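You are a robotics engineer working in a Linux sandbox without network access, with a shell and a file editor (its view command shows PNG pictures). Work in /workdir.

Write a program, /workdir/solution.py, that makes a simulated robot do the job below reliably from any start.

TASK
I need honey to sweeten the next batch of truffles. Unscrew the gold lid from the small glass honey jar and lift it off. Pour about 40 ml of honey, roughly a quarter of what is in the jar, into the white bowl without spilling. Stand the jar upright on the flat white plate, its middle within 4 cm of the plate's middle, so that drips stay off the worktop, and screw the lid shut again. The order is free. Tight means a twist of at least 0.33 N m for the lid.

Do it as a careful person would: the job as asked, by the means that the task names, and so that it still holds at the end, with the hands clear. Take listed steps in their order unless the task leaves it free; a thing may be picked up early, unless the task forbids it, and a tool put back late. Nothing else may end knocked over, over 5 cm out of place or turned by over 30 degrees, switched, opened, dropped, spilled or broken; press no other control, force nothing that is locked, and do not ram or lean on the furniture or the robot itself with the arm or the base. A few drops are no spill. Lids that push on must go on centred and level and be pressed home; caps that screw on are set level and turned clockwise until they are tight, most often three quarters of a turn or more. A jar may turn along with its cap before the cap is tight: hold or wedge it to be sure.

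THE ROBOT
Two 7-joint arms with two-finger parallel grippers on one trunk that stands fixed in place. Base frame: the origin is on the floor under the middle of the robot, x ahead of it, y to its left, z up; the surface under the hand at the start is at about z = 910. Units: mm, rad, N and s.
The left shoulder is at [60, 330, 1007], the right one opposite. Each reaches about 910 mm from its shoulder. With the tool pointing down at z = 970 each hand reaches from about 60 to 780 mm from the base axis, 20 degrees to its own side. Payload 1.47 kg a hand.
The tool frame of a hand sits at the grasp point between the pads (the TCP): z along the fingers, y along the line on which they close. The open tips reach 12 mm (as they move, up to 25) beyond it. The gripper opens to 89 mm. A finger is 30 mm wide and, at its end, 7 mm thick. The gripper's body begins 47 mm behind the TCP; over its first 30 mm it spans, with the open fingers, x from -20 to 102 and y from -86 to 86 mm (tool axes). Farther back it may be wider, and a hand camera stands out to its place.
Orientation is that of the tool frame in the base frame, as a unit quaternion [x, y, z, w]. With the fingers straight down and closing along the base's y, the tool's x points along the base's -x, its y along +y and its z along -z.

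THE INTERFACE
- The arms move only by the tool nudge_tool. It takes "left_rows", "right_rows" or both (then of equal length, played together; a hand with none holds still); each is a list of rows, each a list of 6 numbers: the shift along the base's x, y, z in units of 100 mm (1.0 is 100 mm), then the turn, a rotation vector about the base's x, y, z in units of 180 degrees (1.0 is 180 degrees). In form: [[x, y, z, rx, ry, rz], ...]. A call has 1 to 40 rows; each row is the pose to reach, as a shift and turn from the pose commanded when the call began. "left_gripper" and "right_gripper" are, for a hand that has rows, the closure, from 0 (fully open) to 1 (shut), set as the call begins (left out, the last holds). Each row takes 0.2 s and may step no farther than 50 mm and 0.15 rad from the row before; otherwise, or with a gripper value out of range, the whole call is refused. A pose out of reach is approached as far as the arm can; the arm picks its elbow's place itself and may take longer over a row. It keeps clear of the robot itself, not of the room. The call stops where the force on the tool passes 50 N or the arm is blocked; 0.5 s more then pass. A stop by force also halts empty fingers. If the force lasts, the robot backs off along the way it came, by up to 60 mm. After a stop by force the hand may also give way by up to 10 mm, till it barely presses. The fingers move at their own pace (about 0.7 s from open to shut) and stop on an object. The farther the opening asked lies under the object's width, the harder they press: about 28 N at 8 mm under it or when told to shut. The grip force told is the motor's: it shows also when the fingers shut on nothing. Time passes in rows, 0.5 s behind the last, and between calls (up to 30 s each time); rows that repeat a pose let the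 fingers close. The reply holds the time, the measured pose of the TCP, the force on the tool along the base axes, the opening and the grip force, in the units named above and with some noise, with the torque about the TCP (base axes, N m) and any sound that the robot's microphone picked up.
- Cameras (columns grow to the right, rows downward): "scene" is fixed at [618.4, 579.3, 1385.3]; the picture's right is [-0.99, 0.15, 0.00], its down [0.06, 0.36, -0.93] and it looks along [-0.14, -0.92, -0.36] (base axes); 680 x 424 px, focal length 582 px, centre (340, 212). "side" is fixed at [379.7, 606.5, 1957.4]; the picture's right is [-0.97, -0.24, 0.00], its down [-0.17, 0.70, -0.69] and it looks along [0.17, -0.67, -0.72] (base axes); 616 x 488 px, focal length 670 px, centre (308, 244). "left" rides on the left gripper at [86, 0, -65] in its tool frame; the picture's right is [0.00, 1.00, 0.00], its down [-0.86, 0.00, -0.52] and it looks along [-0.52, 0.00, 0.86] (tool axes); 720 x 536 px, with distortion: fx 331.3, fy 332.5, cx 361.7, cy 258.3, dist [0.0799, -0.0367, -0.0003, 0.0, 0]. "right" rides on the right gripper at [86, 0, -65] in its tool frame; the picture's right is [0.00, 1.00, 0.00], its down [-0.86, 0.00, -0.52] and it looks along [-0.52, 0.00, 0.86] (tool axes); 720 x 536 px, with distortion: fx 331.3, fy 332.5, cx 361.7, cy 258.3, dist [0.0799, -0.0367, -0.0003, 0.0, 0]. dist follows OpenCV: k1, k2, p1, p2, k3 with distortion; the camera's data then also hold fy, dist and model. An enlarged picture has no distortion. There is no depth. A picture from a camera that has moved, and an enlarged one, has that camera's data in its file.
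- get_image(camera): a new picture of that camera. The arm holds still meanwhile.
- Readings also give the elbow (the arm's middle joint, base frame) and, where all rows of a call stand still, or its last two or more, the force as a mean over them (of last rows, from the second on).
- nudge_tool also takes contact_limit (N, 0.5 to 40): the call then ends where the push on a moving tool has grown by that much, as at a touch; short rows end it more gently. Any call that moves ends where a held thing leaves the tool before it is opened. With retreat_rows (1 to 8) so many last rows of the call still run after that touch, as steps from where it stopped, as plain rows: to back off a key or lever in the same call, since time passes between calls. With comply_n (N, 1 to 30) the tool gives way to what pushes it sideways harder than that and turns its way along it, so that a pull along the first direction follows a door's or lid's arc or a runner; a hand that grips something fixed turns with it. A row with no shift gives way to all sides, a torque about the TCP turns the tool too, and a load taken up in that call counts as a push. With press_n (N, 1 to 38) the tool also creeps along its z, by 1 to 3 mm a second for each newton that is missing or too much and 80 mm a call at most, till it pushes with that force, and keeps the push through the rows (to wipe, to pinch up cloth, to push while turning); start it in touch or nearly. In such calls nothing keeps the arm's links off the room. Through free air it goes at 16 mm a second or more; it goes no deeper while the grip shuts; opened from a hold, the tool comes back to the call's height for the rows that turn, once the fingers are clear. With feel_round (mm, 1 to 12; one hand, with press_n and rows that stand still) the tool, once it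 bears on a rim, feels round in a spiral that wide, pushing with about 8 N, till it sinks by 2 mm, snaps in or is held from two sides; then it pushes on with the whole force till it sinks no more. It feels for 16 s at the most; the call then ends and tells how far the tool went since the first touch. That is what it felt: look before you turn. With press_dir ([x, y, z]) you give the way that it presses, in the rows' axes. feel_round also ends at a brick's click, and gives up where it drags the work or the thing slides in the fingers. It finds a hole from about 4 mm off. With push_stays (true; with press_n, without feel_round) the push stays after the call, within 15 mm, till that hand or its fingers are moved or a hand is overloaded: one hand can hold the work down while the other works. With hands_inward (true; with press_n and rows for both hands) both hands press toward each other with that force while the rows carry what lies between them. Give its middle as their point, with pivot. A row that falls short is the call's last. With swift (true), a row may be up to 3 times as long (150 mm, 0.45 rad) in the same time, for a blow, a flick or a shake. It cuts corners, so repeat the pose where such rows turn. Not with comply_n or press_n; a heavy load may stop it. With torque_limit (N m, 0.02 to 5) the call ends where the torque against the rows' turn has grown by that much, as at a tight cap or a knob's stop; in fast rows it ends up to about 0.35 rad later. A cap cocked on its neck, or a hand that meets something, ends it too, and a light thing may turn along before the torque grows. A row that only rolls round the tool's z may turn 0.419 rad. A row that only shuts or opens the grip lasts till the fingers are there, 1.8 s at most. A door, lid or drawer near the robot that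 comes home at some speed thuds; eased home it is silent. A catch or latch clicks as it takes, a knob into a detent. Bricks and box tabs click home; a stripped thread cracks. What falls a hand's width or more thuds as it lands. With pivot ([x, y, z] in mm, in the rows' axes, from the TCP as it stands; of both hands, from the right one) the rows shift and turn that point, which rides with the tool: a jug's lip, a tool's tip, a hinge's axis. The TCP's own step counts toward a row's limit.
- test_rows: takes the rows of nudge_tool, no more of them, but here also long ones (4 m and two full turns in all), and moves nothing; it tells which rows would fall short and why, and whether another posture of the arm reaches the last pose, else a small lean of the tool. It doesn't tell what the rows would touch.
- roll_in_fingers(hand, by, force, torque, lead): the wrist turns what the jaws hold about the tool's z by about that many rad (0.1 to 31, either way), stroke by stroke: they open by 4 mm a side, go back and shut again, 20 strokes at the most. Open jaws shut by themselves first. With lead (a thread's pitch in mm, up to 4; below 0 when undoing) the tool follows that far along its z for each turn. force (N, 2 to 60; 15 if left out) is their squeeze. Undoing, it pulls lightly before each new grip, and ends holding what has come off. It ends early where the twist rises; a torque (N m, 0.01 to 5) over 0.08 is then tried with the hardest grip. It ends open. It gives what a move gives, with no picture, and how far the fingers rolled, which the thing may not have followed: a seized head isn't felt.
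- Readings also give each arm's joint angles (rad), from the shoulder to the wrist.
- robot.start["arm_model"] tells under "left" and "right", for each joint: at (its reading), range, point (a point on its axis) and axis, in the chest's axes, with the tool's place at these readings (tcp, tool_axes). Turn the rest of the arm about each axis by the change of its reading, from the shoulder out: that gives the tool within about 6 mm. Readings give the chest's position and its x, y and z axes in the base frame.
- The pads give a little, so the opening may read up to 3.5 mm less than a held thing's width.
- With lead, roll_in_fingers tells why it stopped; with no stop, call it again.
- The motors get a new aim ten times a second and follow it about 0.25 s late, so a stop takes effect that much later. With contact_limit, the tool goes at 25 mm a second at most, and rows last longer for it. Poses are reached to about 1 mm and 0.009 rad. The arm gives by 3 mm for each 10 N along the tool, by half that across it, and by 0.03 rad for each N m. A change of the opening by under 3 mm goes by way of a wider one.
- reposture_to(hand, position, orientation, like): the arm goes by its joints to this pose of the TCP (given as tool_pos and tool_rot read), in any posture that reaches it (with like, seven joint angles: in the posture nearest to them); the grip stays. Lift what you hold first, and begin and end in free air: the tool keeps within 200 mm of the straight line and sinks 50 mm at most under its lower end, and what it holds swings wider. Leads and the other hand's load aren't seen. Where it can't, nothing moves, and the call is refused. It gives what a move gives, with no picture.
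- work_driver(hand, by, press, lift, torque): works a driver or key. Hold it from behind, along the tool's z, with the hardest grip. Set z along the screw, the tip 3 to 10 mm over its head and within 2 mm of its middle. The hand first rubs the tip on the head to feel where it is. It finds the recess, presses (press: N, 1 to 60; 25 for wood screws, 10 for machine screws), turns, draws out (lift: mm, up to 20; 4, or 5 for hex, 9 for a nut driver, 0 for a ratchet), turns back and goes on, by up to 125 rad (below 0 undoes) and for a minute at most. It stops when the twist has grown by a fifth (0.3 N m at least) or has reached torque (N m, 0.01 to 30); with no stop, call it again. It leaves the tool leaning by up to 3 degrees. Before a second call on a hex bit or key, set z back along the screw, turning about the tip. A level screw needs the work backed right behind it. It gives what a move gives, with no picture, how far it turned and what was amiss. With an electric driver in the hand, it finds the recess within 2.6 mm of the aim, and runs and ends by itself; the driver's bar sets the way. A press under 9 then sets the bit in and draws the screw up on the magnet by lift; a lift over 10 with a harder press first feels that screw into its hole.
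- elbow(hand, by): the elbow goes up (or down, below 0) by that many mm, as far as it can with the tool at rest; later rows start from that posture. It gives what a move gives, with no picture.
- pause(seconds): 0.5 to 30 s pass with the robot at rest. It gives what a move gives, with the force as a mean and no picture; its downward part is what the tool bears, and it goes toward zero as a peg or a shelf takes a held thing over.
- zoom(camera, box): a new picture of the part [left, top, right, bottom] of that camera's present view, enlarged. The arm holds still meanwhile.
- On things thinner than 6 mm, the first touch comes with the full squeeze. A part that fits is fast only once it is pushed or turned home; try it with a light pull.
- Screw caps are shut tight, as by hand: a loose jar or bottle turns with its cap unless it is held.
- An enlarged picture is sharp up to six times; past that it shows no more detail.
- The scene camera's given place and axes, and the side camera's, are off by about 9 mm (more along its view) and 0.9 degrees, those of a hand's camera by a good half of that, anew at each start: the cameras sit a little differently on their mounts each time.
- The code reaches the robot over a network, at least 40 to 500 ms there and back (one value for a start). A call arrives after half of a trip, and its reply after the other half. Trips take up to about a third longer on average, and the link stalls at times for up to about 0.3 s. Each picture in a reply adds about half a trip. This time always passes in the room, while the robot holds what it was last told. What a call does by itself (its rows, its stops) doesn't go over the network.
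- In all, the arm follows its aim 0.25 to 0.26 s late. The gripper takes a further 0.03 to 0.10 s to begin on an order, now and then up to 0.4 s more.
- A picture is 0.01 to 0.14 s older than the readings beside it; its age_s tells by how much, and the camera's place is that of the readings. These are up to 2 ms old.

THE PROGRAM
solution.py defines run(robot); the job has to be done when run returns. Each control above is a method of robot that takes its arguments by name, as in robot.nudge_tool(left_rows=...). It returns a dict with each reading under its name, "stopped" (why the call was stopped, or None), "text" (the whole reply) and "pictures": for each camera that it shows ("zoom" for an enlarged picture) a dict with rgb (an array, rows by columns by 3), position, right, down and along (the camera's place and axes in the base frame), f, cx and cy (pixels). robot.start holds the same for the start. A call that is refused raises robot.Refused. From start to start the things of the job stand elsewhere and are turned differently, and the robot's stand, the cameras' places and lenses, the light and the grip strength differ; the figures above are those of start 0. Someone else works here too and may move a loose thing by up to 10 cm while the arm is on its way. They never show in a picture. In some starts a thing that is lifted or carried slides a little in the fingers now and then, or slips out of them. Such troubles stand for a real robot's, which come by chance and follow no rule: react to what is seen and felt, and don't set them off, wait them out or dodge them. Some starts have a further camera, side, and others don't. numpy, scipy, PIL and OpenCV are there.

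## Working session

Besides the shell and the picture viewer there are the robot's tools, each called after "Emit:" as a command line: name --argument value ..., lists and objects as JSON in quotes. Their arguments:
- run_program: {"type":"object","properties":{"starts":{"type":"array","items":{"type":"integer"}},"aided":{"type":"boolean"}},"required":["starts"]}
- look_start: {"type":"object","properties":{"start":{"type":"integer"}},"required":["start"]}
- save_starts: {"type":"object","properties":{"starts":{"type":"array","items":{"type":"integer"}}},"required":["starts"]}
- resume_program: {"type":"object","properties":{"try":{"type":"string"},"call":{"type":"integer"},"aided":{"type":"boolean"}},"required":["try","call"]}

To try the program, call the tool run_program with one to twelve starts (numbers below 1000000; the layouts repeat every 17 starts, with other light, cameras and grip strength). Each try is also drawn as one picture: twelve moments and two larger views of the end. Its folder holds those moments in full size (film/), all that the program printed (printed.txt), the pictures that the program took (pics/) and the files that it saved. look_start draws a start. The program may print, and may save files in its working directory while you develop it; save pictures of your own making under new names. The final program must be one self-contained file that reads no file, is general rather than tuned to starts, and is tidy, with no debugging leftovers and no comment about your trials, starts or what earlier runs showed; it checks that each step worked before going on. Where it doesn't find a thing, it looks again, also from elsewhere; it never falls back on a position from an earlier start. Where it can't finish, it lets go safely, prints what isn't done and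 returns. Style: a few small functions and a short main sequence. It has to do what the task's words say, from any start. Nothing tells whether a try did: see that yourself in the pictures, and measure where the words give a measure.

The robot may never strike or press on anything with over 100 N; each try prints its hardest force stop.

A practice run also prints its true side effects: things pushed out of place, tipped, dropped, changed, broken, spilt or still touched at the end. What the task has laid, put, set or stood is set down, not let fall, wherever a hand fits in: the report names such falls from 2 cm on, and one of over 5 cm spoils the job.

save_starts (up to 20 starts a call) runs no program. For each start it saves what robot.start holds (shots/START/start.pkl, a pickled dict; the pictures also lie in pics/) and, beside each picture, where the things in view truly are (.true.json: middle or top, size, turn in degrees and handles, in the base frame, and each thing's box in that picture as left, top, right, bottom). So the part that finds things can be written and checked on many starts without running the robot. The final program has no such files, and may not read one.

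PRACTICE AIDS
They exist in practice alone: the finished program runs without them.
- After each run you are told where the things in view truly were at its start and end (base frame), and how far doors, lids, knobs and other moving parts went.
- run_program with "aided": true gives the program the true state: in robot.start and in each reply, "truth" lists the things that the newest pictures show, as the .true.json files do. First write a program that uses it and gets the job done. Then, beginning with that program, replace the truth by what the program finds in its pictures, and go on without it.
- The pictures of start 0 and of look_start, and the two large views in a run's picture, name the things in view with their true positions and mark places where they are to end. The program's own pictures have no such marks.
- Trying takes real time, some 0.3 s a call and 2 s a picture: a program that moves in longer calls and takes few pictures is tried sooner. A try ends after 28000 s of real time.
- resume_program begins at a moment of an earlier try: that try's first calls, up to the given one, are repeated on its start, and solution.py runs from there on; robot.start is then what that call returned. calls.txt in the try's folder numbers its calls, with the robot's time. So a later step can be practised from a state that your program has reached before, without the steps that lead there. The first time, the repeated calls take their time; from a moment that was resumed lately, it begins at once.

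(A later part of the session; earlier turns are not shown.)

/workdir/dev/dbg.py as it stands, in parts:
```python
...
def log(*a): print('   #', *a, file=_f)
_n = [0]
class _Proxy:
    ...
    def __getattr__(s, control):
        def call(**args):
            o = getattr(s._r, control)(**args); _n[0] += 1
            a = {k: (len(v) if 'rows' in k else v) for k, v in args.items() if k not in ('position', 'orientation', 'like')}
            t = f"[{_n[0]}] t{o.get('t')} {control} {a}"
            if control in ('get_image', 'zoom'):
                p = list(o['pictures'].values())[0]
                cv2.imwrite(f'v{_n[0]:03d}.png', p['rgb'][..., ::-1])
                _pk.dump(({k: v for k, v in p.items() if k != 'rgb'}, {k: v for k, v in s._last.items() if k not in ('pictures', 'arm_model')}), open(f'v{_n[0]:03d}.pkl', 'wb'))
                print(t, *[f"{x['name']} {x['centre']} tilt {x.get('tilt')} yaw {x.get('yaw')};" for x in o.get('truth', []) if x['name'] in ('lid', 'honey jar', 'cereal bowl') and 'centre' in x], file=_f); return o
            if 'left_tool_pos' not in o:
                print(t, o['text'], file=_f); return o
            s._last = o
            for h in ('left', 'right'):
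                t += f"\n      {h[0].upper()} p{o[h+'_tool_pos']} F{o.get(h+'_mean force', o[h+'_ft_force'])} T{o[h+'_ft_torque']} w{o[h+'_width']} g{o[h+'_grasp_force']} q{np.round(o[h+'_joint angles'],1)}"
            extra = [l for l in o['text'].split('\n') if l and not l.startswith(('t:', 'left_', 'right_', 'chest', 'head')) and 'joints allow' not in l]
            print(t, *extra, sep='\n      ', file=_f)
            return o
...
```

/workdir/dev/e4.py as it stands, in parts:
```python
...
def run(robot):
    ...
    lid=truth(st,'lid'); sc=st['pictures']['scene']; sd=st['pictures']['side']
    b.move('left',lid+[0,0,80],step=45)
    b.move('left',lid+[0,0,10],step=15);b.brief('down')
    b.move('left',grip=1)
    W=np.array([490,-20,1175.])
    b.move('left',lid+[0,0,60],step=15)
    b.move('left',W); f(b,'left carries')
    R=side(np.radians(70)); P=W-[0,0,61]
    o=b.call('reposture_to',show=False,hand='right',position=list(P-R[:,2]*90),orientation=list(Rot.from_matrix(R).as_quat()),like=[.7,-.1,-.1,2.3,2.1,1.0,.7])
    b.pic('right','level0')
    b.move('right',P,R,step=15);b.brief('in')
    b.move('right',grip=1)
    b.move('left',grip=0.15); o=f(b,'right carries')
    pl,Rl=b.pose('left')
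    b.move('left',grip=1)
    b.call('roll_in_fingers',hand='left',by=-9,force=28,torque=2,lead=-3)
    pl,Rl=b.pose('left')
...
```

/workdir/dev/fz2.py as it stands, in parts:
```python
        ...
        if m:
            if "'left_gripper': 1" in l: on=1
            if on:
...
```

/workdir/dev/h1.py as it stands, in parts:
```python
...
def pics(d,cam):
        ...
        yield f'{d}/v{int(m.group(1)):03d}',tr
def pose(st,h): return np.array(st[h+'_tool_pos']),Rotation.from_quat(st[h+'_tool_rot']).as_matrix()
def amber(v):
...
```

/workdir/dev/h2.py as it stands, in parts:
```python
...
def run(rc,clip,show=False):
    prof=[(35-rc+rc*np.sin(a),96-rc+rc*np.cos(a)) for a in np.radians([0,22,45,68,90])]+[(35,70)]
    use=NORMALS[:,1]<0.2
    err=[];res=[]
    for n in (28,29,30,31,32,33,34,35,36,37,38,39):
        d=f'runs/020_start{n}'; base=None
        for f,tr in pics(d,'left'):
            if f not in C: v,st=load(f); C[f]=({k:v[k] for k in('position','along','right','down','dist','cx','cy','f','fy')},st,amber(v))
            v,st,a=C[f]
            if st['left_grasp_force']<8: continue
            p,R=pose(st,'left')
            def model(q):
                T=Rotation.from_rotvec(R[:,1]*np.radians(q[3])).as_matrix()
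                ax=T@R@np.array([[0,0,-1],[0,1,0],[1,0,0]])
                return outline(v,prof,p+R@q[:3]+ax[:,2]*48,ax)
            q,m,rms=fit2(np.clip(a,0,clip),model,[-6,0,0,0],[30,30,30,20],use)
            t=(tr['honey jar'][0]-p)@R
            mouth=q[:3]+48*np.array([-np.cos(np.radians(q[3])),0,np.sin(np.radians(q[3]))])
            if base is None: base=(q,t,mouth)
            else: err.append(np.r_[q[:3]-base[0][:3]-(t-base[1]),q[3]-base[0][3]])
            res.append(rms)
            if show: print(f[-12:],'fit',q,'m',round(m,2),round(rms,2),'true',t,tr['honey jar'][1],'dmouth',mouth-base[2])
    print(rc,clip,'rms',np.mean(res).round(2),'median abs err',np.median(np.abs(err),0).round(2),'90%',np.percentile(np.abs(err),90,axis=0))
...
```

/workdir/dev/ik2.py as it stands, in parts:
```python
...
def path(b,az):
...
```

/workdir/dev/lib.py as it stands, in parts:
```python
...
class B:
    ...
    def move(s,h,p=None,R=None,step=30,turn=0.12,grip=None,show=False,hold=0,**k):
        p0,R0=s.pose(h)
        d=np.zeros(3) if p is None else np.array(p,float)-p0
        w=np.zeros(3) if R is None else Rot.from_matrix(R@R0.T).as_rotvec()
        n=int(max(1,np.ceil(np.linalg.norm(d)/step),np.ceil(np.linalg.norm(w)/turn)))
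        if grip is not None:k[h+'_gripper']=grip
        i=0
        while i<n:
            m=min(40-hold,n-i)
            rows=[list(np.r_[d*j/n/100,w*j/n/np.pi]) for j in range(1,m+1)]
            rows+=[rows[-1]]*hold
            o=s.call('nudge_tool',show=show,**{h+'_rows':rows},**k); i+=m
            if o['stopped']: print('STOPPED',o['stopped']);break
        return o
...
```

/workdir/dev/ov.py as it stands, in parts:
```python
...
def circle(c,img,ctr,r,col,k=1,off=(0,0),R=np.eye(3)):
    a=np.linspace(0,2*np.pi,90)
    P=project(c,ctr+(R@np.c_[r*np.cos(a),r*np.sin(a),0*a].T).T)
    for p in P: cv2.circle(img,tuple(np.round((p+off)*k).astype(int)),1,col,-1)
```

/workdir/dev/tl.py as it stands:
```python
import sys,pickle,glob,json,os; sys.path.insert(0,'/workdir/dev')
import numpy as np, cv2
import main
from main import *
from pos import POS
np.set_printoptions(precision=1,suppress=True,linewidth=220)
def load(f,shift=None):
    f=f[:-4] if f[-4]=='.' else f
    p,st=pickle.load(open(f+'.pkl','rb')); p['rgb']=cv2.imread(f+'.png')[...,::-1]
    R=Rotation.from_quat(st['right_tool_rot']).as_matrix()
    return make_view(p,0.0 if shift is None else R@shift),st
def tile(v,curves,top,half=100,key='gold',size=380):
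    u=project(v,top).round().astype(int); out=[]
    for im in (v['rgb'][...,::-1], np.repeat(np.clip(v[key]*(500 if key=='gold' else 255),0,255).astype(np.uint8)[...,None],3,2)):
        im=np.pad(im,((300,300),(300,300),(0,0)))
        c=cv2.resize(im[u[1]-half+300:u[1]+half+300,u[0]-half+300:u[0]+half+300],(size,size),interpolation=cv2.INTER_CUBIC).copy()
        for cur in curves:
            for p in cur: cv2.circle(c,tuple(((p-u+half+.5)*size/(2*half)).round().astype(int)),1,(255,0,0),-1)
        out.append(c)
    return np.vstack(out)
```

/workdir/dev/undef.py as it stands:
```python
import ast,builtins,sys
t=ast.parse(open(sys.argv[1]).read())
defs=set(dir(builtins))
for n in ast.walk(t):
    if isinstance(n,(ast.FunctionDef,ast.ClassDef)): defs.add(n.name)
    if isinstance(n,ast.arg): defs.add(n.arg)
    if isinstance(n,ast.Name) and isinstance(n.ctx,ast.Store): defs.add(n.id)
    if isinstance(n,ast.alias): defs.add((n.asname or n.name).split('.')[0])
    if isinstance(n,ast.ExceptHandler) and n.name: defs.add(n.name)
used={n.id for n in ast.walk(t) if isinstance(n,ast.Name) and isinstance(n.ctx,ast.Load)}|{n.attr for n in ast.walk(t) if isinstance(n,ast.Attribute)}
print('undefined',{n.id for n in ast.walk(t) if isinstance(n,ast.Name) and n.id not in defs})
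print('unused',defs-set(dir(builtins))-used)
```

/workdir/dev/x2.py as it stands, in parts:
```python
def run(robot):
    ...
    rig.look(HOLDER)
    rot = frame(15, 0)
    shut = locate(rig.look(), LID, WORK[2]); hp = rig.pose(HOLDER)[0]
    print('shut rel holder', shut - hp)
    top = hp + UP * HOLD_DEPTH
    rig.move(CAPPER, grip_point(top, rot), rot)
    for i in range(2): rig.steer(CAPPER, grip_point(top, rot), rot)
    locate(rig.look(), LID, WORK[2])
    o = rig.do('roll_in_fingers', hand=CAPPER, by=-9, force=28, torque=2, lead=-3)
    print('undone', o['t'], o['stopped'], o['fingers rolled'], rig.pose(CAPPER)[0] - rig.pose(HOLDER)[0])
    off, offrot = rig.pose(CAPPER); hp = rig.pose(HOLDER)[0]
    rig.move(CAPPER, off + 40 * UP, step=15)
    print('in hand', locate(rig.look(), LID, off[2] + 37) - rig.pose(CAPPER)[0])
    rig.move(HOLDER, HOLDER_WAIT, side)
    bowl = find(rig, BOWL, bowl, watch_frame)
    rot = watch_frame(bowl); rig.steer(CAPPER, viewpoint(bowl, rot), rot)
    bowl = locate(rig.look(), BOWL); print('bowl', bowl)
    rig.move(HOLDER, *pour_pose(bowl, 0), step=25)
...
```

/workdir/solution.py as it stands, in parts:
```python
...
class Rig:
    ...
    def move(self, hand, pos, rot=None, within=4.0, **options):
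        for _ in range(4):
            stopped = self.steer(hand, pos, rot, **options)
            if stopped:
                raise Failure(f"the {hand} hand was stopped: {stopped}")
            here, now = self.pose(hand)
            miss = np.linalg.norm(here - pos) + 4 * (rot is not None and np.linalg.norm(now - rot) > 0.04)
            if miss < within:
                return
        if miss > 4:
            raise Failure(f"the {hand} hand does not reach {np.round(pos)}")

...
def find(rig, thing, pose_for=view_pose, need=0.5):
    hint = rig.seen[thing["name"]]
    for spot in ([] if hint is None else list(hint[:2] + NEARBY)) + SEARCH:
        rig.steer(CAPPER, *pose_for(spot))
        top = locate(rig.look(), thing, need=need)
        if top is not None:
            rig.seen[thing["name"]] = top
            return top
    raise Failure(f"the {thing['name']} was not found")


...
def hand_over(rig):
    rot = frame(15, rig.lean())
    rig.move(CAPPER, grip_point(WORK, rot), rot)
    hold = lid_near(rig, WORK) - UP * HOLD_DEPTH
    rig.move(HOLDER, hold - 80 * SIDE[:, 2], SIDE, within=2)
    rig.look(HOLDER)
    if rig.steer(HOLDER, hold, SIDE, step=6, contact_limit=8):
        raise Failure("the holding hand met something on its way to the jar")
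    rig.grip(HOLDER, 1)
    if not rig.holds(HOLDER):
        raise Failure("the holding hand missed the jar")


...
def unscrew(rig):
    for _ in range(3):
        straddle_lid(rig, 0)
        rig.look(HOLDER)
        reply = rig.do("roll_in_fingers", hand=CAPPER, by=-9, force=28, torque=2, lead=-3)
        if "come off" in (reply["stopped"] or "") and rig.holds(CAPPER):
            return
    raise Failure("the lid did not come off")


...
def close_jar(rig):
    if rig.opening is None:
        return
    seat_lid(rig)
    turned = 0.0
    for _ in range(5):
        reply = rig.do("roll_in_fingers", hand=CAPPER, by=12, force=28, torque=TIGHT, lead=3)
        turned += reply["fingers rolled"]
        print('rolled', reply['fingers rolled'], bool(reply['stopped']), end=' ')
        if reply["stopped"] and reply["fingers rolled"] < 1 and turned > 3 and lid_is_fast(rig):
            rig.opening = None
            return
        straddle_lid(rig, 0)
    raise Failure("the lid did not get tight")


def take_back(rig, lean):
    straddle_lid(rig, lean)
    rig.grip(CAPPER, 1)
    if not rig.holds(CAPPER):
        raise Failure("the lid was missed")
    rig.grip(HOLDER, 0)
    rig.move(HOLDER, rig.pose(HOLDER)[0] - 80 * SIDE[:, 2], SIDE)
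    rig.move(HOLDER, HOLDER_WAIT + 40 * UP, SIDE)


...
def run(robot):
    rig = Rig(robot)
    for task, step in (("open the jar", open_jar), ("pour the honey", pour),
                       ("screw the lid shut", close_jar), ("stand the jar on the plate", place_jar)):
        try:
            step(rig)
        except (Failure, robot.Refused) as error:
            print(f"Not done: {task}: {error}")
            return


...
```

```bash
cd /workdir; cp dev/main.py dev/main_v3.py; cat > dev/main.py <<'E'
"""Pour honey from the jar into the bowl, screw the jar shut and stand it on the plate.

The right hand (the capper) lifts the jar by its lid and passes it to the left hand (the holder),
which holds it from the side while the lid is turned and tips it over the bowl. Things are found by
fitting their outlines to the hand cameras' pictures. Lengths are in mm, angles in degrees.
"""
import cv2
import numpy as np
from scipy.ndimage import binary_fill_holes, map_coordinates
from scipy.optimize import least_squares
from scipy.spatial.transform import Rotation

CAPPER, HOLDER = "right", "left"
SHOULDER = {"left": np.array([60.0, 330.0]), "right": np.array([60.0, -330.0])}
CAMERA = np.array([86.0, 0.0, -65.0])
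CLEAR_RAY = np.array([-0.26, 0.0, 0.966])  # a line of sight that passes the fingers, in tool axes
UP = np.array([0.0, 0.0, 1.0])
TABLE = 910.0

ANGLES = np.linspace(0, 2 * np.pi, 72, endpoint=False)
NORMALS = np.c_[np.cos(ANGLES), np.sin(ANGLES)]
CIRCLE = np.array([[np.cos(a), np.sin(a), 0] for a in np.linspace(0, 2 * np.pi, 180, endpoint=False)])
SHIFTS = np.mgrid[-24:25:3, -24:25:3, -24:25:3].reshape(3, -1).T

# Round things: the height of the top, and circles (radius, depth under the top) that bound them.
LID = dict(name="lid", colour="gold", top=99, profile=[(28.5, 0), (29.7, 2), (29.7, 14)])
BOWL = dict(name="bowl", colour="white", top=68, profile=[(75.6, 1), (71.5, 18), (61.5, 38), (48, 53)])
PLATE = dict(name="plate", colour="white", top=20, profile=[(100.7, 1)])
# The jar's foot as the holder sees it, measured from the top of the lid that has just come off.
JAR = dict(name="jar", colour="amber", arc=NORMALS[:, 1] < 0.2,
           profile=[(28, 108), (30.7, 107.5), (33, 106), (34.5, 103.7), (35, 101), (35, 82)])
PLATE_FLOOR = 6.0
LID_TRAVEL = 9.0

WORK_HEIGHT, HOLD_DEPTH = 1171.0, 57.0
HOLDER_WAIT = np.array([520.0, 150.0, 1135.0])
NEARBY = np.array([(0, 0), (70, 0), (0, 80), (0, -80)])
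SEARCH = [(560, -250), (560, -20), (500, -470), (720, -150), (400, -100), (380, -400), (680, 80)]

AMOUNT, TOLERANCE = 40.0, 6.0
NEWTONS_PER_ML = 1.42 * 9.81e-3
DRY_TILT, POUR_TILT, ML_PER_DEGREE = 55.0, 75.2, 6.5
TIGHT = 0.6
ATTEMPTS = 5


class Failure(Exception):
    pass


# Poses

def turn(axis, degrees):
    return Rotation.from_rotvec(np.radians(degrees) * axis).as_matrix()


def frame(azimuth, lean):
    """Fingers pointing down and leaning by so much toward the azimuth, with the camera ahead."""
    return Rotation.from_euler("ZYX", [azimuth, -lean, 180], degrees=True).as_matrix()


def side_frame(azimuth):
    """Fingers level, with the camera underneath."""
    return frame(azimuth, 90) @ turn(UP, 180)


WORK_AZIMUTH = 15
UPRIGHT, SIDE = frame(WORK_AZIMUTH, 0), side_frame(WORK_AZIMUTH - 90)


def bearing(hand, point):
    """Azimuth and level distance of a point from the hand's shoulder."""
    d = np.asarray(point)[:2] - SHOULDER[hand]
    return np.degrees(np.arctan2(d[1], d[0])), np.linalg.norm(d)


def lean_for(point, margin=0):
    """The lean that the capper needs to reach the point and a margin beyond it."""
    return float(np.clip((bearing(CAPPER, point)[1] + margin - 580) / 5, 0, 40))


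def grip_point(top, rot):
    """Where the TCP goes to hold the lid with the fingertips just above the jar's shoulder."""
    return top + UP * (8 * np.hypot(*rot[:2, 2]) - 7) - 10 * rot[:, 2]


def carry_pose(spot, height, lean):
    rot = frame(bearing(CAPPER, spot)[0], lean)
    return grip_point(np.r_[spot[:2], height], rot), rot


def view_pose(spot, rot=None):
    if rot is None:
        azimuth, distance = bearing(CAPPER, spot)
        rot = frame(azimuth, np.interp(distance, [300, 700], [0, 40]))
    return np.r_[spot[:2], TABLE + 15] - rot @ (340 * CLEAR_RAY + CAMERA), rot


def pour_pose(bowl, tilt):
    """The holder's pose with the tilted jar's lip over the middle of the bowl."""
    azimuth, distance = bearing(HOLDER, bowl)
    rot = side_frame(azimuth - np.interp(distance, [350, 600, 880], [55, 40, 27])) @ turn(UP, -tilt)
    pos = bowl - rot @ [-54, 25, 0]
    pos[2] = np.interp(tilt, [0, 30, 60], [1120, 1105, 1080])
    return pos, rot


# Seeing

def colour_maps(rgb):
    """How gold, amber and white each pixel is, with the camera's colour cast taken out."""
    img = cv2.GaussianBlur(rgb.astype(np.float32), (0, 0), 0.7) + 1
    grey = img.mean(2)
    usable = (grey > np.median(grey)) & (img.max(2) < 250)
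    img /= np.median(img[usable] / grey[usable][:, None], axis=0)
    yellow = (img[..., :2].min(2) - img[..., 2]) / (img.max(2) + 15)
    bridged = cv2.morphologyEx(yellow, cv2.MORPH_CLOSE, cv2.getStructuringElement(cv2.MORPH_ELLIPSE, (15, 15)))
    gold = np.where(rgb.max(2) > 245, bridged, yellow)
    gold = np.where(binary_fill_holes(gold > 0.25), np.maximum(gold, 0.3), gold).clip(0, 0.4)
    amber = ((img[..., 0] - img[..., 2]) / (img.max(2) + 15)).clip(0, 0.3)
    white = img.min(2) / 255
    return dict(gold=gold, amber=amber, white=white,
                is_gold=np.clip(gold * 10 - 2, 0, 1), is_white=np.clip(white * 5 - 1.8, 0, 1))


def make_view(picture, shift=0.0):
    view = {key: np.asarray(value) for key, value in picture.items()}
    return {**view, **colour_maps(view["rgb"]), "position": view["position"] + shift}


def project(view, points):
    d = points - view["position"]
    depth = np.maximum(d @ view["along"], 1.0)
    x, y = d @ view["right"] / depth, d @ view["down"] / depth
    r2 = np.minimum(x * x + y * y, 2.2)
    k = 1 + view["dist"][0] * r2 + view["dist"][1] * r2 ** 2
    return np.stack([view["cx"] + view["f"] * x * k, view["cy"] + view["fy"] * y * k], -1)


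def sample(image, pixels, outside=np.nan):
    return map_coordinates(image, [pixels[..., 1], pixels[..., 0]], order=1, cval=outside)


def silhouette(view, thing, top, rot=np.eye(3)):
    """The points of the thing that lie farthest out in the picture, one for each of NORMALS."""
    points = top + np.vstack([CIRCLE * radius - UP * depth for radius, depth in thing["profile"]]) @ rot.T
    return points[np.argmax(project(view, points) @ NORMALS.T, axis=0)]


def edges(image, pixels, reach):
    """The steepest fall of the image near each outline pixel, and whether it is a clear one."""
    steps = np.arange(-reach - 1, reach + 1.1, 0.25)
    values = sample(image, pixels[:, None] + steps[:, None] * NORMALS[:, None])
    drop = np.nan_to_num(values[:, :-8] - values[:, 8:])
    return pixels + steps[4:-4][drop.argmax(1), None] * NORMALS, drop.max(1) > 0.07


def fit(view, thing, top, slack=(50, 50, 3), hinge=np.zeros(3)):
    """Fit the outline to the picture. Gives the top, the tilt about the hinge and the share that matches."""
    def outline(p):
        return project(view, silhouette(view, thing, top + p[:3], turn(hinge, p[3])))

    arc = thing.get("arc", np.ones(len(NORMALS), bool))
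    params = np.zeros(4)
    for reach in (12, 6, 4):
        found, clear = edges(view[thing["colour"]], outline(params), reach)
        clear &= arc
        if clear.sum() < 15:
            return top, 0.0, 0.0
        result = least_squares(lambda p: np.r_[((outline(p) - found) * NORMALS).sum(1)[clear], p / (*slack, 20)],
                               params, loss="cauchy", max_nfev=20)
        params = result.x
    return top + params[:3], params[3], np.sum(np.abs(result.fun[:-4]) < 1.2) / arc.sum()


def candidates(view, thing, cell=3.0):
    """The best places on the worktop for a disc of the thing's colour and size, with their scores."""
    xs, ys = np.arange(200, 950, cell), np.arange(-800, 350, cell)
    grid = np.stack(np.broadcast_arrays(xs[:, None], ys, TABLE + thing["top"]), -1)
    mask = sample(view["is_" + thing["colour"]], project(view, grid), 0.3)
    radius = thing["profile"][0][0] / cell
    size = int(radius) + 8
    gap = np.hypot(*np.mgrid[-size:size + 1, -size:size + 1]) - radius
    inner, outer = (gap > -7) & (gap < -1), (gap > 2) & (gap < 7)
    score = cv2.filter2D(mask, -1, inner / inner.sum() - outer / outer.sum())
    for _ in range(3):
        i, j = np.unravel_index(score.argmax(), score.shape)
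        yield grid[i, j], score[i, j]
        cv2.circle(score, (int(j), int(i)), int(radius), 0, -1)


def locate(view, thing, need=0.5):
    """The top of a thing that stands on the worktop, or None."""
    best = None
    for guess, score in candidates(view, thing):
        top, _, match = fit(view, thing, guess)
        quality = score * match * np.exp(-((top[2] - guess[2]) / 30) ** 2)
        if quality > need:
            best, need = top, quality
    return best


def check_place(view, thing, expected):
    top, _, match = fit(view, thing, expected)
    if match < 0.4 or np.linalg.norm(top - expected) > 12:
        raise Failure(f"the {thing['name']} is not where it was")


def track(view, thing, expected, hinge=np.zeros(3)):
    """The top and the tilt of a thing in or near the fingers, which may have slid from the expected place."""
    image, arc = view[thing["colour"]], thing.get("arc", True)
    pixels = project(view, silhouette(view, thing, expected) + SHIFTS[:, None])
    contrast = sample(image, pixels - 5 * NORMALS, 0) - sample(image, pixels + 5 * NORMALS, 0)
    top, tilt, match = fit(view, thing, expected + SHIFTS[(contrast * arc).sum(1).argmax()], (30, 30, 30), hinge)
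    if match < 0.35:
        raise Failure(f"the {thing['name']} is not seen at the hand")
    return top, tilt


def first_sight(robot, thing):
    for hand in (CAPPER, HOLDER):
        top = locate(make_view(robot.start["pictures"][hand]), thing)
        if top is not None:
            return top
    return None


class Rig:
    """The robot, its newest readings and what is known of the job so far."""

    def __init__(self, robot):
        self.robot, self.state = robot, robot.start
        self.seen = {thing["name"]: first_sight(robot, thing) for thing in (LID, BOWL, PLATE)}
        self.camera_shift = {CAPPER: np.zeros(3), HOLDER: np.zeros(3)}
        self.tilt_offset = 0.0
        self.work = None  # where the lid is while both hands work on the jar
        self.come_off = None  # the capper's orientation when the lid came off; None while the jar is shut
        self.full, self.pour_tilt = None, POUR_TILT

    def do(self, control, **args):
        self.state = getattr(self.robot, control)(**args)
        return self.state

    def pose(self, hand):
        return (np.array(self.state[hand + "_tool_pos"]),
                Rotation.from_quat(self.state[hand + "_tool_rot"]).as_matrix())

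    def steer(self, hand, pos, rot=None, step=35, swing=0.14, **options):
        """One straight move, turning the way that the wrist can. Gives the reason if it was stopped."""
        here, now = self.pose(hand)
        shift = pos - here
        twist = np.zeros(3) if rot is None else Rotation.from_matrix(rot @ now.T).as_rotvec()
        if np.linalg.norm(twist) > 2.5 and abs(self.state[hand + "_joint angles"][6] + twist @ now[:, 2]) > 3:
            twist *= 1 - 2 * np.pi / np.linalg.norm(twist)
        count = int(max(np.linalg.norm(shift) / step, np.linalg.norm(twist) / swing)) + 1
        rows = np.outer(np.arange(1, min(count, 40) + 1) / count, np.r_[shift / 100, twist / np.pi])
        return self.do("nudge_tool", **{hand + "_rows": rows.tolist()}, **options)["stopped"]

    def move(self, hand, pos, rot, within=4.0, **options):
        """A move through free air that has to arrive."""
        for _ in range(4):
            stopped = self.steer(hand, pos, rot, **options)
            if stopped:
                raise Failure(f"the {hand} hand was stopped: {stopped}")
            here, now = self.pose(hand)
            miss = np.linalg.norm(here - pos) + 4 * (np.linalg.norm(now - rot) > 0.04)
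            if miss < within:
                return
        if miss > 4:
            raise Failure(f"the {hand} hand does not reach {np.round(pos)}")

    def shift(self, hand, by, **options):
        return self.steer(hand, self.pose(hand)[0] + by, **options)

    def grip(self, hand, closure):
        self.do("nudge_tool", **{hand + "_rows": [[0.0] * 6], hand + "_gripper": closure})

    def release(self, hand):
        self.grip(hand, 0)
        self.shift(hand, -75 * self.pose(hand)[1][:, 2])

    def holds(self, hand):
        return self.state[hand + "_grasp_force"] > 8 and 48 < self.state[hand + "_width"] < 75

    def lean(self):
        return np.degrees(np.arccos(min(1.0, -self.pose(CAPPER)[1][2, 2])))

    def look(self, hand=CAPPER):
        picture = self.robot.get_image(camera=hand)["pictures"][hand]
        return make_view(picture, self.pose(hand)[1] @ self.camera_shift[hand])


# Finding things

def find(rig, thing, pose_for=view_pose, need=0.5):
    """Look for a thing where it was last seen, around there and then all over the worktop."""
    hint = rig.seen[thing["name"]]
    for spot in ([] if hint is None else list(hint[:2] + NEARBY)) + SEARCH:
        rig.steer(CAPPER, *pose_for(spot))
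        top = locate(rig.look(), thing, need)
        if top is not None:
            rig.seen[thing["name"]] = top
            return top
    raise Failure(f"the {thing['name']} was not found")


def calibrate_camera(rig, top, rot):
    """Learn how the capper's camera sits on its mount from three views of the lid. Gives the lid's top."""
    rows, seen = [], []
    for roll in (0, -65, 65):
        rig.move(CAPPER, grip_point(top, rot) - 70 * rot[:, 2], rot @ turn(UP, roll), swing=0.3 if roll else 0.14)
        spot = locate(rig.look(), LID)
        if spot is not None and np.linalg.norm(spot - top) < 30:
            rows.append(np.c_[np.eye(3)[:, :2], -rig.pose(CAPPER)[1]])
            seen.append(spot - UP * (TABLE + LID["top"]))
    if len(rows) > 1:
        rows, seen = np.vstack(rows), np.hstack(seen)
        answer = np.linalg.lstsq(rows, seen, rcond=None)[0]
        if np.abs(rows @ answer - seen).max() < 4:
            rig.camera_shift[CAPPER] = answer[2:]
            return np.r_[answer[:2], TABLE + LID["top"]]
    raise Failure("the views of the lid do not agree")


def lid_top(rig, expected=None):
    """The top of the lid, in the capper's fingers unless it is expected elsewhere."""
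    return track(rig.look(), LID, rig.pose(CAPPER)[0] if expected is None else expected)[0]


def jar_mouth(rig):
    """Where the lid comes off the jar in the holder, and the jar's tilt between the fingers."""
    pos, rot = rig.pose(HOLDER)
    mouth, tilt = track(rig.look(HOLDER), JAR, pos + UP * (HOLD_DEPTH + LID_TRAVEL), rot[:, 1])
    return mouth, tilt - rig.tilt_offset


def clear_spot(rig, things):
    """A spot that both hands reach, where the jar passes and ends over bare worktop."""
    start = rig.pose(CAPPER)[0][:2]
    spots = np.mgrid[420:561:20, -300:-59:20].reshape(2, -1).T
    spots = spots[np.linalg.norm(spots - SHOULDER[CAPPER], axis=1) < 490]
    ways = start + np.linspace(0, 1, 12)[:, None, None] * (spots - start)
    room = np.full(ways.shape[:2], 90.0)
    for thing in things:
        if rig.seen[thing["name"]] is not None:
            gaps = np.linalg.norm(ways - rig.seen[thing["name"]][:2], axis=2) - thing["profile"][0][0]
            room = np.minimum(room, gaps)
    score = room.min(0) + room.mean(0) + room[-1] - 0.05 * np.linalg.norm(spots - start, axis=1)
    return np.r_[spots[score.argmax()], WORK_HEIGHT]


# Opening the jar

def get_ready(rig):
    """Bring both arms into postures from which all later poses follow."""
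    for hand, pos, rot, joints in (
            (HOLDER, HOLDER_WAIT + 40 * UP, SIDE, [0.3, -0.1, -0.4, 2.3, 1.6, 1.4, 0.9]),
            (CAPPER, np.array([430.0, -260.0, 1170.0]), frame(10, 25), [0.1, -0.5, 0.1, 2.1, 0.0, 1.2, 0.0])):
        try:
            rig.do("reposture_to", hand=hand, position=pos.tolist(), like=joints,
                   orientation=Rotation.from_matrix(rot).as_quat().tolist())
        except rig.robot.Refused:
            rig.steer(hand, pos)
            raise


def pick_jar(rig, lean=0):
    """Lift the shut jar by its lid, with the capper leaning by at least so much."""
    rig.move(HOLDER, HOLDER_WAIT + 40 * UP, SIDE, left_gripper=0)
    rig.grip(CAPPER, 0)
    top = find(rig, LID)
    rot = frame(bearing(CAPPER, top)[0], max(lean, lean_for(top)))
    if not rig.camera_shift[CAPPER].any():
        top = calibrate_camera(rig, top, rot)
    rig.move(CAPPER, grip_point(top, rot) - 50 * rot[:, 2], rot)
    top = lid_top(rig, top)
    try:
        rig.move(CAPPER, grip_point(top, rot), rot, step=6, contact_limit=10)
        check_place(rig.look(), LID, top)
        rig.grip(CAPPER, 1)
        if not rig.holds(CAPPER) or rig.shift(CAPPER, 95 * UP, step=20):
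            raise Failure("the jar did not come up with the hand")
    except Failure:
        rig.release(CAPPER)
        raise


def hand_over(rig):
    rig.work = clear_spot(rig, (BOWL, PLATE))
    rot = frame(WORK_AZIMUTH, rig.lean())
    rig.move(CAPPER, grip_point(rig.work, rot), rot)
    hold = lid_top(rig) - UP * HOLD_DEPTH
    rig.move(HOLDER, hold - 80 * SIDE[:, 2], SIDE, within=2, left_gripper=0)
    rig.move(HOLDER, hold, SIDE, step=6, contact_limit=8)
    rig.grip(HOLDER, 1)
    if not rig.holds(HOLDER):
        raise Failure("the holding hand missed the jar")


def straddle_lid(rig, rot):
    """Open the capper and centre it round the lid on the held jar."""
    rig.grip(CAPPER, 0.12)
    top = lid_top(rig, rig.pose(HOLDER)[0] + UP * HOLD_DEPTH)
    rig.move(CAPPER, grip_point(top, rot), rot, within=1.5)


def unscrew(rig):
    straddle_lid(rig, UPRIGHT)
    reply = rig.do("roll_in_fingers", hand=CAPPER, by=-12, force=28, torque=2, lead=-3)
    if "come off" not in (reply["stopped"] or "") or not rig.holds(CAPPER):
        raise Failure("the lid did not come off")


def open_jar(rig):
    if not rig.holds(HOLDER):
        if not rig.holds(CAPPER):
            pick_jar(rig)
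        hand_over(rig)
    unscrew(rig)
    # The lid is right over the upright jar now, which calibrates the holder's camera.
    mouth, tilt = jar_mouth(rig)
    rig.camera_shift[HOLDER] += (lid_top(rig) - mouth) @ rig.pose(HOLDER)[1]
    rig.tilt_offset += tilt
    if rig.shift(CAPPER, 55 * UP, step=5, contact_limit=10):
        raise Failure("the lid could not be lifted off")
    rig.come_off = rig.pose(CAPPER)[1]


# Pouring

def watch_bowl(rig):
    """Set the capper where it sees the bowl from beside the holder's way. Gives the bowl's top."""
    for _ in range(3):
        hint = find(rig, BOWL) if rig.seen["bowl"] is None else rig.seen["bowl"]
        rig.steer(CAPPER, *view_pose(hint, frame(72, 42)))
        bowl = rig.seen["bowl"] = locate(rig.look(), BOWL)
        if bowl is not None and np.linalg.norm(bowl - hint) < 30:
            return bowl
    raise Failure("the bowl cannot be kept in view")


def weigh(rig):
    """What the holder bears, in ml of honey."""
    return -rig.do("pause", seconds=30)[HOLDER + "_mean force"][2] / NEWTONS_PER_ML


def tip_jar(rig, bowl):
    """Tip the jar step by step while the bowl stays under it, then back until nothing flows."""
    try:
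        for tilt in rig.pour_tilt - np.array([10.5, 8.5, 6.5, 4.5, 2.5, 1.2, 0]):
            check_place(rig.look(), BOWL, bowl)
            rig.steer(HOLDER, *pour_pose(bowl, tilt), swing=0.05)
            rig.do("pause", seconds=2.5)
    finally:
        rig.move(HOLDER, *pour_pose(bowl, DRY_TILT), swing=0.1)


def pour(rig):
    if rig.come_off is None or not rig.holds(HOLDER):
        raise Failure("the open jar is not in hand")
    rig.move(HOLDER, HOLDER_WAIT, SIDE)
    bowl = watch_bowl(rig)
    rig.move(HOLDER, *pour_pose(bowl, 0), step=25, swing=0.1)
    try:
        for tilt in (30, DRY_TILT):
            rig.move(HOLDER, *pour_pose(bowl, tilt), step=25, swing=0.1)
        rig.full = rig.full or weigh(rig)
        tip_jar(rig, bowl)
        missing = AMOUNT - (rig.full - weigh(rig))
    finally:
        for tilt in (30, 0):
            rig.steer(HOLDER, *pour_pose(bowl, tilt), swing=0.1)
        rig.steer(HOLDER, HOLDER_WAIT, SIDE)
    if missing > TOLERANCE:
        # Tipping as far again gives about the tolerance; the rest takes more tilt.
        if rig.full > 2 * AMOUNT:
            rig.pour_tilt += min(missing - TOLERANCE, 10) / ML_PER_DEGREE
        raise Failure(f"about {missing:.0f} ml are missing")


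# Closing the jar

def present_jar(rig, rot):
    """Hold the jar upright under the capper, however it has slid in the holder. Gives its mouth."""
    rig.move(CAPPER, grip_point(rig.work, rot) + 65 * UP, rot)
    side = SIDE
    for _ in range(3):
        rig.move(HOLDER, rig.work - UP * HOLD_DEPTH, side, step=25)
        mouth, tilt = jar_mouth(rig)
        if abs(tilt) < 2:
            break
        side = turn(side[:, 1], -np.clip(tilt, -8, 8)) @ side
    return mouth


def seat_lid(rig):
    """Set the lid on the neck until it is seen to have sunk, gripping it anew if it has slid deep."""
    rot = rig.come_off
    mouth = present_jar(rig, rot)
    for height, within in ((20, 4), (9, 0.8)):
        rig.move(CAPPER, rig.pose(CAPPER)[0] + mouth + height * UP - lid_top(rig), rot, within, step=15)
    rig.shift(CAPPER, -25 * UP, step=2, contact_limit=3)
    for _ in range(4):
        top = lid_top(rig)
        if top[2] > rig.pose(CAPPER)[0][2] + 3:
            straddle_lid(rig, rot)
            rig.grip(CAPPER, 1)
        elif top[2] < jar_mouth(rig)[0][2] - 2:
            return
        rig.do("nudge_tool", right_rows=[[0.0] * 6] * 3, press_n=4, feel_round=5)
    raise Failure("the lid did not sink onto the neck")


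def grips_fast(rig):
    """Shut the capper and tell by a light pull whether what it grips is fast to the holder."""
    rig.grip(CAPPER, 1)
    pos = rig.pose(CAPPER)[0]
    fast = rig.holds(CAPPER) and rig.shift(CAPPER, 8 * UP, step=1, contact_limit=4)
    rig.steer(CAPPER, pos)
    return bool(fast) and rig.holds(CAPPER)


def tighten(rig):
    """Turn the lid until a fresh grip cannot turn it further. Tells whether it is then shut."""
    turned = 0.0
    for _ in range(4):
        reply = rig.do("roll_in_fingers", hand=CAPPER, by=12, force=28, torque=TIGHT, lead=3)
        turned += reply["fingers rolled"]
        if "twist" in (reply["stopped"] or "") and reply["fingers rolled"] < 1:
            return turned > 3 and grips_fast(rig)
        straddle_lid(rig, UPRIGHT)
    return False


def close_jar(rig):
    if rig.come_off is None:
        return
    if not rig.holds(HOLDER):
        raise Failure("the open jar is not in hand")
    if not rig.holds(CAPPER):
        unscrew(rig)
    seat_lid(rig)
    if not tighten(rig):
        rig.grip(CAPPER, 0.12)
        raise Failure("the lid did not get tight")
    rig.come_off = None


# Setting down

def leave_to_capper(rig):
    rig.release(HOLDER)
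    rig.move(HOLDER, HOLDER_WAIT + 40 * UP, SIDE)


def set_down(rig, depth):
    if not rig.shift(CAPPER, -depth * UP, step=max(3, depth / 35), contact_limit=4) or not rig.holds(CAPPER):
        raise Failure("no support was felt under the load")
    rig.release(CAPPER)


def place_jar(rig):
    if rig.come_off is not None:
        raise Failure("the jar is not shut")
    lean = 30 if rig.seen["plate"] is None else lean_for(rig.seen["plate"], 100)
    if rig.holds(HOLDER):
        straddle_lid(rig, frame(WORK_AZIMUTH, lean))
        rig.grip(CAPPER, 1)
        if not rig.holds(CAPPER):
            raise Failure("the lid was missed")
        rig.seen["lid"] = rig.work
        leave_to_capper(rig)
    elif not rig.holds(CAPPER):
        pick_jar(rig, lean)
    lean, standing = rig.lean(), TABLE + PLATE_FLOOR + LID["top"]
    rig.steer(CAPPER, np.r_[rig.pose(CAPPER)[0][:2], WORK_HEIGHT])
    plate = rig.seen["lid"] = find(rig, PLATE, lambda spot: carry_pose(spot, WORK_HEIGHT, lean), need=0.25)
    for height in (95, 25):
        rig.move(CAPPER, *carry_pose(plate, standing + height, lean), step=20)
    check_place(rig.look(), PLATE, plate)
    set_down(rig, 45)
    off = np.linalg.norm((find(rig, LID) - find(rig, PLATE, need=0.25))[:2])
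    if off > 30:
        raise Failure(f"the jar stands {off:.0f} mm from the plate's middle")


def let_go(rig):
    """Set a lid and a jar that are still in the hands down on clear spots of the worktop."""
    for _ in range(2):
        if rig.holds(HOLDER) and not rig.holds(CAPPER):
            rig.grip(CAPPER, 0.12)
            rig.move(CAPPER, grip_point(present_jar(rig, UPRIGHT) - LID_TRAVEL * UP, UPRIGHT), UPRIGHT,
                     step=6, contact_limit=8)
        if rig.holds(HOLDER) and grips_fast(rig):
            leave_to_capper(rig)
        if rig.holds(CAPPER):
            rig.steer(CAPPER, np.r_[rig.pose(CAPPER)[0][:2], WORK_HEIGHT + 55])
            rig.move(HOLDER, HOLDER_WAIT + 40 * UP, SIDE)
            rig.seen["lid"] = clear_spot(rig, (BOWL, PLATE, LID))
            rig.move(CAPPER, *carry_pose(rig.seen["lid"], WORK_HEIGHT, rig.lean()))
            set_down(rig, WORK_HEIGHT - TABLE)


def attempt(rig, task, step):
    """Try a step several times; each takes up the job as it finds it."""
    for _ in range(ATTEMPTS):
        try:
            return step(rig)
        except (Failure, rig.robot.Refused) as error:
            reason = error
    print(f"Not done: {task} ({reason})")


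def run(robot):
    rig = Rig(robot)
    attempt(rig, "get the arms ready", get_ready)
    attempt(rig, "open the jar", open_jar)
    attempt(rig, "pour the honey", pour)
    attempt(rig, "screw the lid shut", close_jar)
    attempt(rig, "stand the jar on the plate", place_jar)
    attempt(rig, "let go", let_go)
E
python dev/undef.py dev/main.py; wc -l dev/main.py; cat > dev/h4.py <<'E'
import sys; sys.path.insert(0,'/workdir/dev')
from h1 import *
E=[]
for n in (28,29,30,31,32,33,34,35,36,37,38,39):
    d=f'runs/020_start{n}'; base=None; sh=np.zeros(3)
    for f,tr in pics(d,'left'):
        v,st=load(f)
        if st['left_grasp_force']<8: continue
        p,R=pose(st,'left'); t0=time.time()
        try: top,tilt=track(v,JAR,p+66*UP,R[:,1])
        except Failure as e: print(f,e); continue
        t=(tr['honey jar'][0]-p)@R; m=(top-p)@R
        if base is None: base=(m,tilt,t); print(n,'first',m,round(tilt,1),round(time.time()-t0,2)); continue
        print('    ',f[-4:],'d',m-base[0],round(tilt-base[1],1),'true d middle',t-base[2],tr['honey jar'][1])
E
python dev/h4.py
```

```text
undefined set()
unused {'_', 'run', '__init__'}
621 dev/main.py
28 first [-73.3   3.    4.1] -2.8 0.1
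     v037 d [ 0.1 -1.   1. ] 0.3 true d middle [ 0.3 -0.7  0.4] 1.0
     v069 d [0.  1.2 0.5] 0.3 true d middle [ 0.4 -0.1  0.2] 1.0
     v073 d [ 0.1 -0.3  0.3] -0.0 true d middle [-0.  -0.3  0.9] 0.0
29 first [-61.3   0.3   1. ] -1.2 0.06
     v033 d [ 0.7  0.2 -0.8] -0.3 true d middle [ 0.8 -0.8 -0.8] 0.0
     v065 d [ 1.1 -0.1 -0.4] -0.0 true d middle [ 1.  -0.  -0.7] 0.0
     v070 d [ 0.9 -0.4 -0.5] 0.2 true d middle [ 1.  -0.7 -0.9] 0.0
30 first [-67.2   1.2   4.8] -0.2 0.07
     v034 d [0.2 0.2 0.9] 0.0 true d middle [ 0.5  0.5 -0.2] 0.0
     v066 d [-0.1  0.5  0.1] -0.2 true d middle [ 0.4 -0.   0.3] 0.0
     v070 d [0.5 0.3 0.1] -0.4 true d middle [0.3 0.3 0.1] 0.0
31 first [-67.7   1.7  -0.1] 0.5 0.07
     v048 d [ 1.7 -0.5 -0.3] -0.3 true d middle [ 1.3 -0.   0.1] 1.0
     v080 d [ 1.9  0.3 -1.8] -1.0 true d middle [ 2.   0.6 -1. ] 1.0
     v084 d [ 1.8 -0.5 -0.8] -0.8 true d middle [1.4 0.3 0.3] 1.0
32 first [-74.7   1.8   7.7] -0.6 0.07
     v035 d [0.2 0.6 1.6] 0.7 true d middle [-0.1 -0.3  0. ] 0.0
     v067 d [0.6 1.  0. ] -0.2 true d middle [ 0.1 -0.4  0.2] 1.0
     v072 d [ 0.1  0.4 -0.4] -0.2 true d middle [-0.8 -0.3  0.4] 0.0
33 first [-65.7  -0.7   7.3] -0.5 0.06
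     v033 d [-0.5  0.3 -0. ] 0.3 true d middle [-1.5 -0.4  0.8] 0.0
     v065 d [0.4 0.9 0.3] -0.3 true d middle [-0.5 -0.9  0.1] 0.0
     v069 d [0.4 0.9 0.2] 0.2 true d middle [ 0.3 -0.3  0.3] 0.0
34 first [-60.   -7.3   2.9] -1.2 0.07
     v034 d [ 2.7 -0.1 -0.9] -0.6 true d middle [ 2.5 -0.2  0.6] 2.0
     v066 d [ 6.4  0.8 -5.1] -3.8 true d middle [ 6.4 -0.4 -0.4] 6.0
     v070 d [ 6.9  0.6 -4.9] -3.8 true d middle [ 6.9  0.4 -0.2] 6.0
35 first [-64.3   1.9 -10.6] -1.5 0.07
     v034 d [ 0.6 -0.4  2.3] 3.3 true d middle [ 0.4  0.5 -0.7] 0.0
     v066 d [ 0.3 -0.4  0.6] 0.9 true d middle [-0.4  0.  -0.1] 0.0
     v070 d [ 0.6 -0.3  0.9] 0.8 true d middle [0.1 0.3 0.2] 0.0
36 first [-66.6   1.6  -7.1] -0.7 0.08
     v033 d [ 0.4 -0.4  2.4] 3.3 true d middle [-0.2  0.4 -0.3] 1.0
     v065 d [-0.1 -1.   1.8] 1.7 true d middle [-0.7 -0.7  0. ] 0.0
     v069 d [ 0.4 -0.   1.5] 1.5 true d middle [-0.3 -0.2  0.3] 1.0
37 first [-68.3  -5.6   7.9] -0.6 0.07
     v033 d [ 0.2 -0.6  0.4] 0.3 true d middle [0.1 0.1 0.2] 0.0
     v065 d [ 0.1  0.3 -0.1] 0.2 true d middle [0.2 0.4 0.4] 0.0
     v069 d [ 0.  -0.5 -0.1] -0.2 true d middle [-0.5  0.4  0.2] 0.0
38 first [-61.8  -5.7  -0. ] -0.8 0.09
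     v041 d [ 0.2 -0.   0.9] 0.5 true d middle [-0.   0.6 -0.4] 0.0
     v073 d [ 0.3 -0.3  0.7] 0.2 true d middle [ 0.   0.9 -0.7] 0.0
     v077 d [-0.   0.   0.9] 0.2 true d middle [-0.2  0.1 -0.5] 0.0
39 first [-57.2   1.5  -2.5] -0.3 0.08
     v033 d [ 1.2 -0.5  0.1] -0.1 true d middle [ 0.9 -0.1 -0.1] 1.0
     v089 d [ 1.3  0.8 -0.1] -0.2 true d middle [ 0.7  0.5 -0.7] 1.0
     v093 d [ 1.4  0.2 -0.8] -0.4 true d middle [ 1.3 -0.8 -0.3] 0.0
```

```bash
cd /workdir; wc -l dev/main.py; tail -12 dev/main.py; python - <<'E'
s=open('dev/dbg.py').read()
if '_wrap' not in s:
    s+='''
def _wrap(name, show):
    f = globals()[name]
    def g(*a, **k):
        try: r = f(*a, **k)
        except Failure as e:
            log(name, 'FAILURE', e); raise
        log(name, show(a, r)); return r
    globals()[name] = g
_nm = lambda a: a[1]['name']
_wrap('locate', lambda a, r: f"{_nm(a)} {r}")
_wrap('fit', lambda a, r: f"{_nm(a)} {r[0]} tilt {r[1]:.1f} match {r[2]:.2f}")
for _k in ('calibrate_camera', 'clear_spot', 'weigh', 'jar_mouth', 'grips_fast', 'tighten', 'present_jar', 'seat_lid', 'unscrew', 'pick_jar', 'hand_over'):
    _wrap(_k, lambda a, r: r)
def _step(name):
    f = globals()[name]
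    def g(rig):
        try: f(rig)
        except (Failure, rig.robot.Refused) as e:
            log('STEP', name, 'FAILED', e); print(f'[{_n[0]}] retry {name}: {e}'); raise
        log('STEP', name, 'done')
    globals()[name] = g
for _k in ('get_ready', 'open_jar', 'pour', 'close_jar', 'place_jar', 'let_go'): _step(_k)
'''
    open('dev/dbg.py','w').write(s)
E
tail -28 dev/dbg.py; cat dev/main.py dev/dbg.py > solution.py; python dev/undef.py solution.py
```

```text
621 dev/main.py
            reason = error
    print(f"Not done: {task} ({reason})")


def run(robot):
    rig = Rig(robot)
    attempt(rig, "get the arms ready", get_ready)
    attempt(rig, "open the jar", open_jar)
    attempt(rig, "pour the honey", pour)
    attempt(rig, "screw the lid shut", close_jar)
    attempt(rig, "stand the jar on the plate", place_jar)
    attempt(rig, "let go", let_go)
        return call
_init = Rig.__init__
def _init2(self, robot):
    p = _Proxy(robot); p._last = robot.start; _init(self, p)
Rig.__init__ = _init2

def _wrap(name, show):
    f = globals()[name]
    def g(*a, **k):
        try: r = f(*a, **k)
        except Failure as e:
            log(name, 'FAILURE', e); raise
        log(name, show(a, r)); return r
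    globals()[name] = g
_nm = lambda a: a[1]['name']
_wrap('locate', lambda a, r: f"{_nm(a)} {r}")
_wrap('fit', lambda a, r: f"{_nm(a)} {r[0]} tilt {r[1]:.1f} match {r[2]:.2f}")
for _k in ('calibrate_camera', 'clear_spot', 'weigh', 'jar_mouth', 'grips_fast', 'tighten', 'present_jar', 'seat_lid', 'unscrew', 'pick_jar', 'hand_over'):
    _wrap(_k, lambda a, r: r)
def _step(name):
    f = globals()[name]
    def g(rig):
        try: f(rig)
        except (Failure, rig.robot.Refused) as e:
            log('STEP', name, 'FAILED', e); print(f'[{_n[0]}] retry {name}: {e}'); raise
        log('STEP', name, 'done')
    globals()[name] = g
for _k in ('get_ready', 'open_jar', 'pour', 'close_jar', 'place_jar', 'let_go'): _step(_k)
undefined set()
unused {'_', '__getattr__', 'run'}
```

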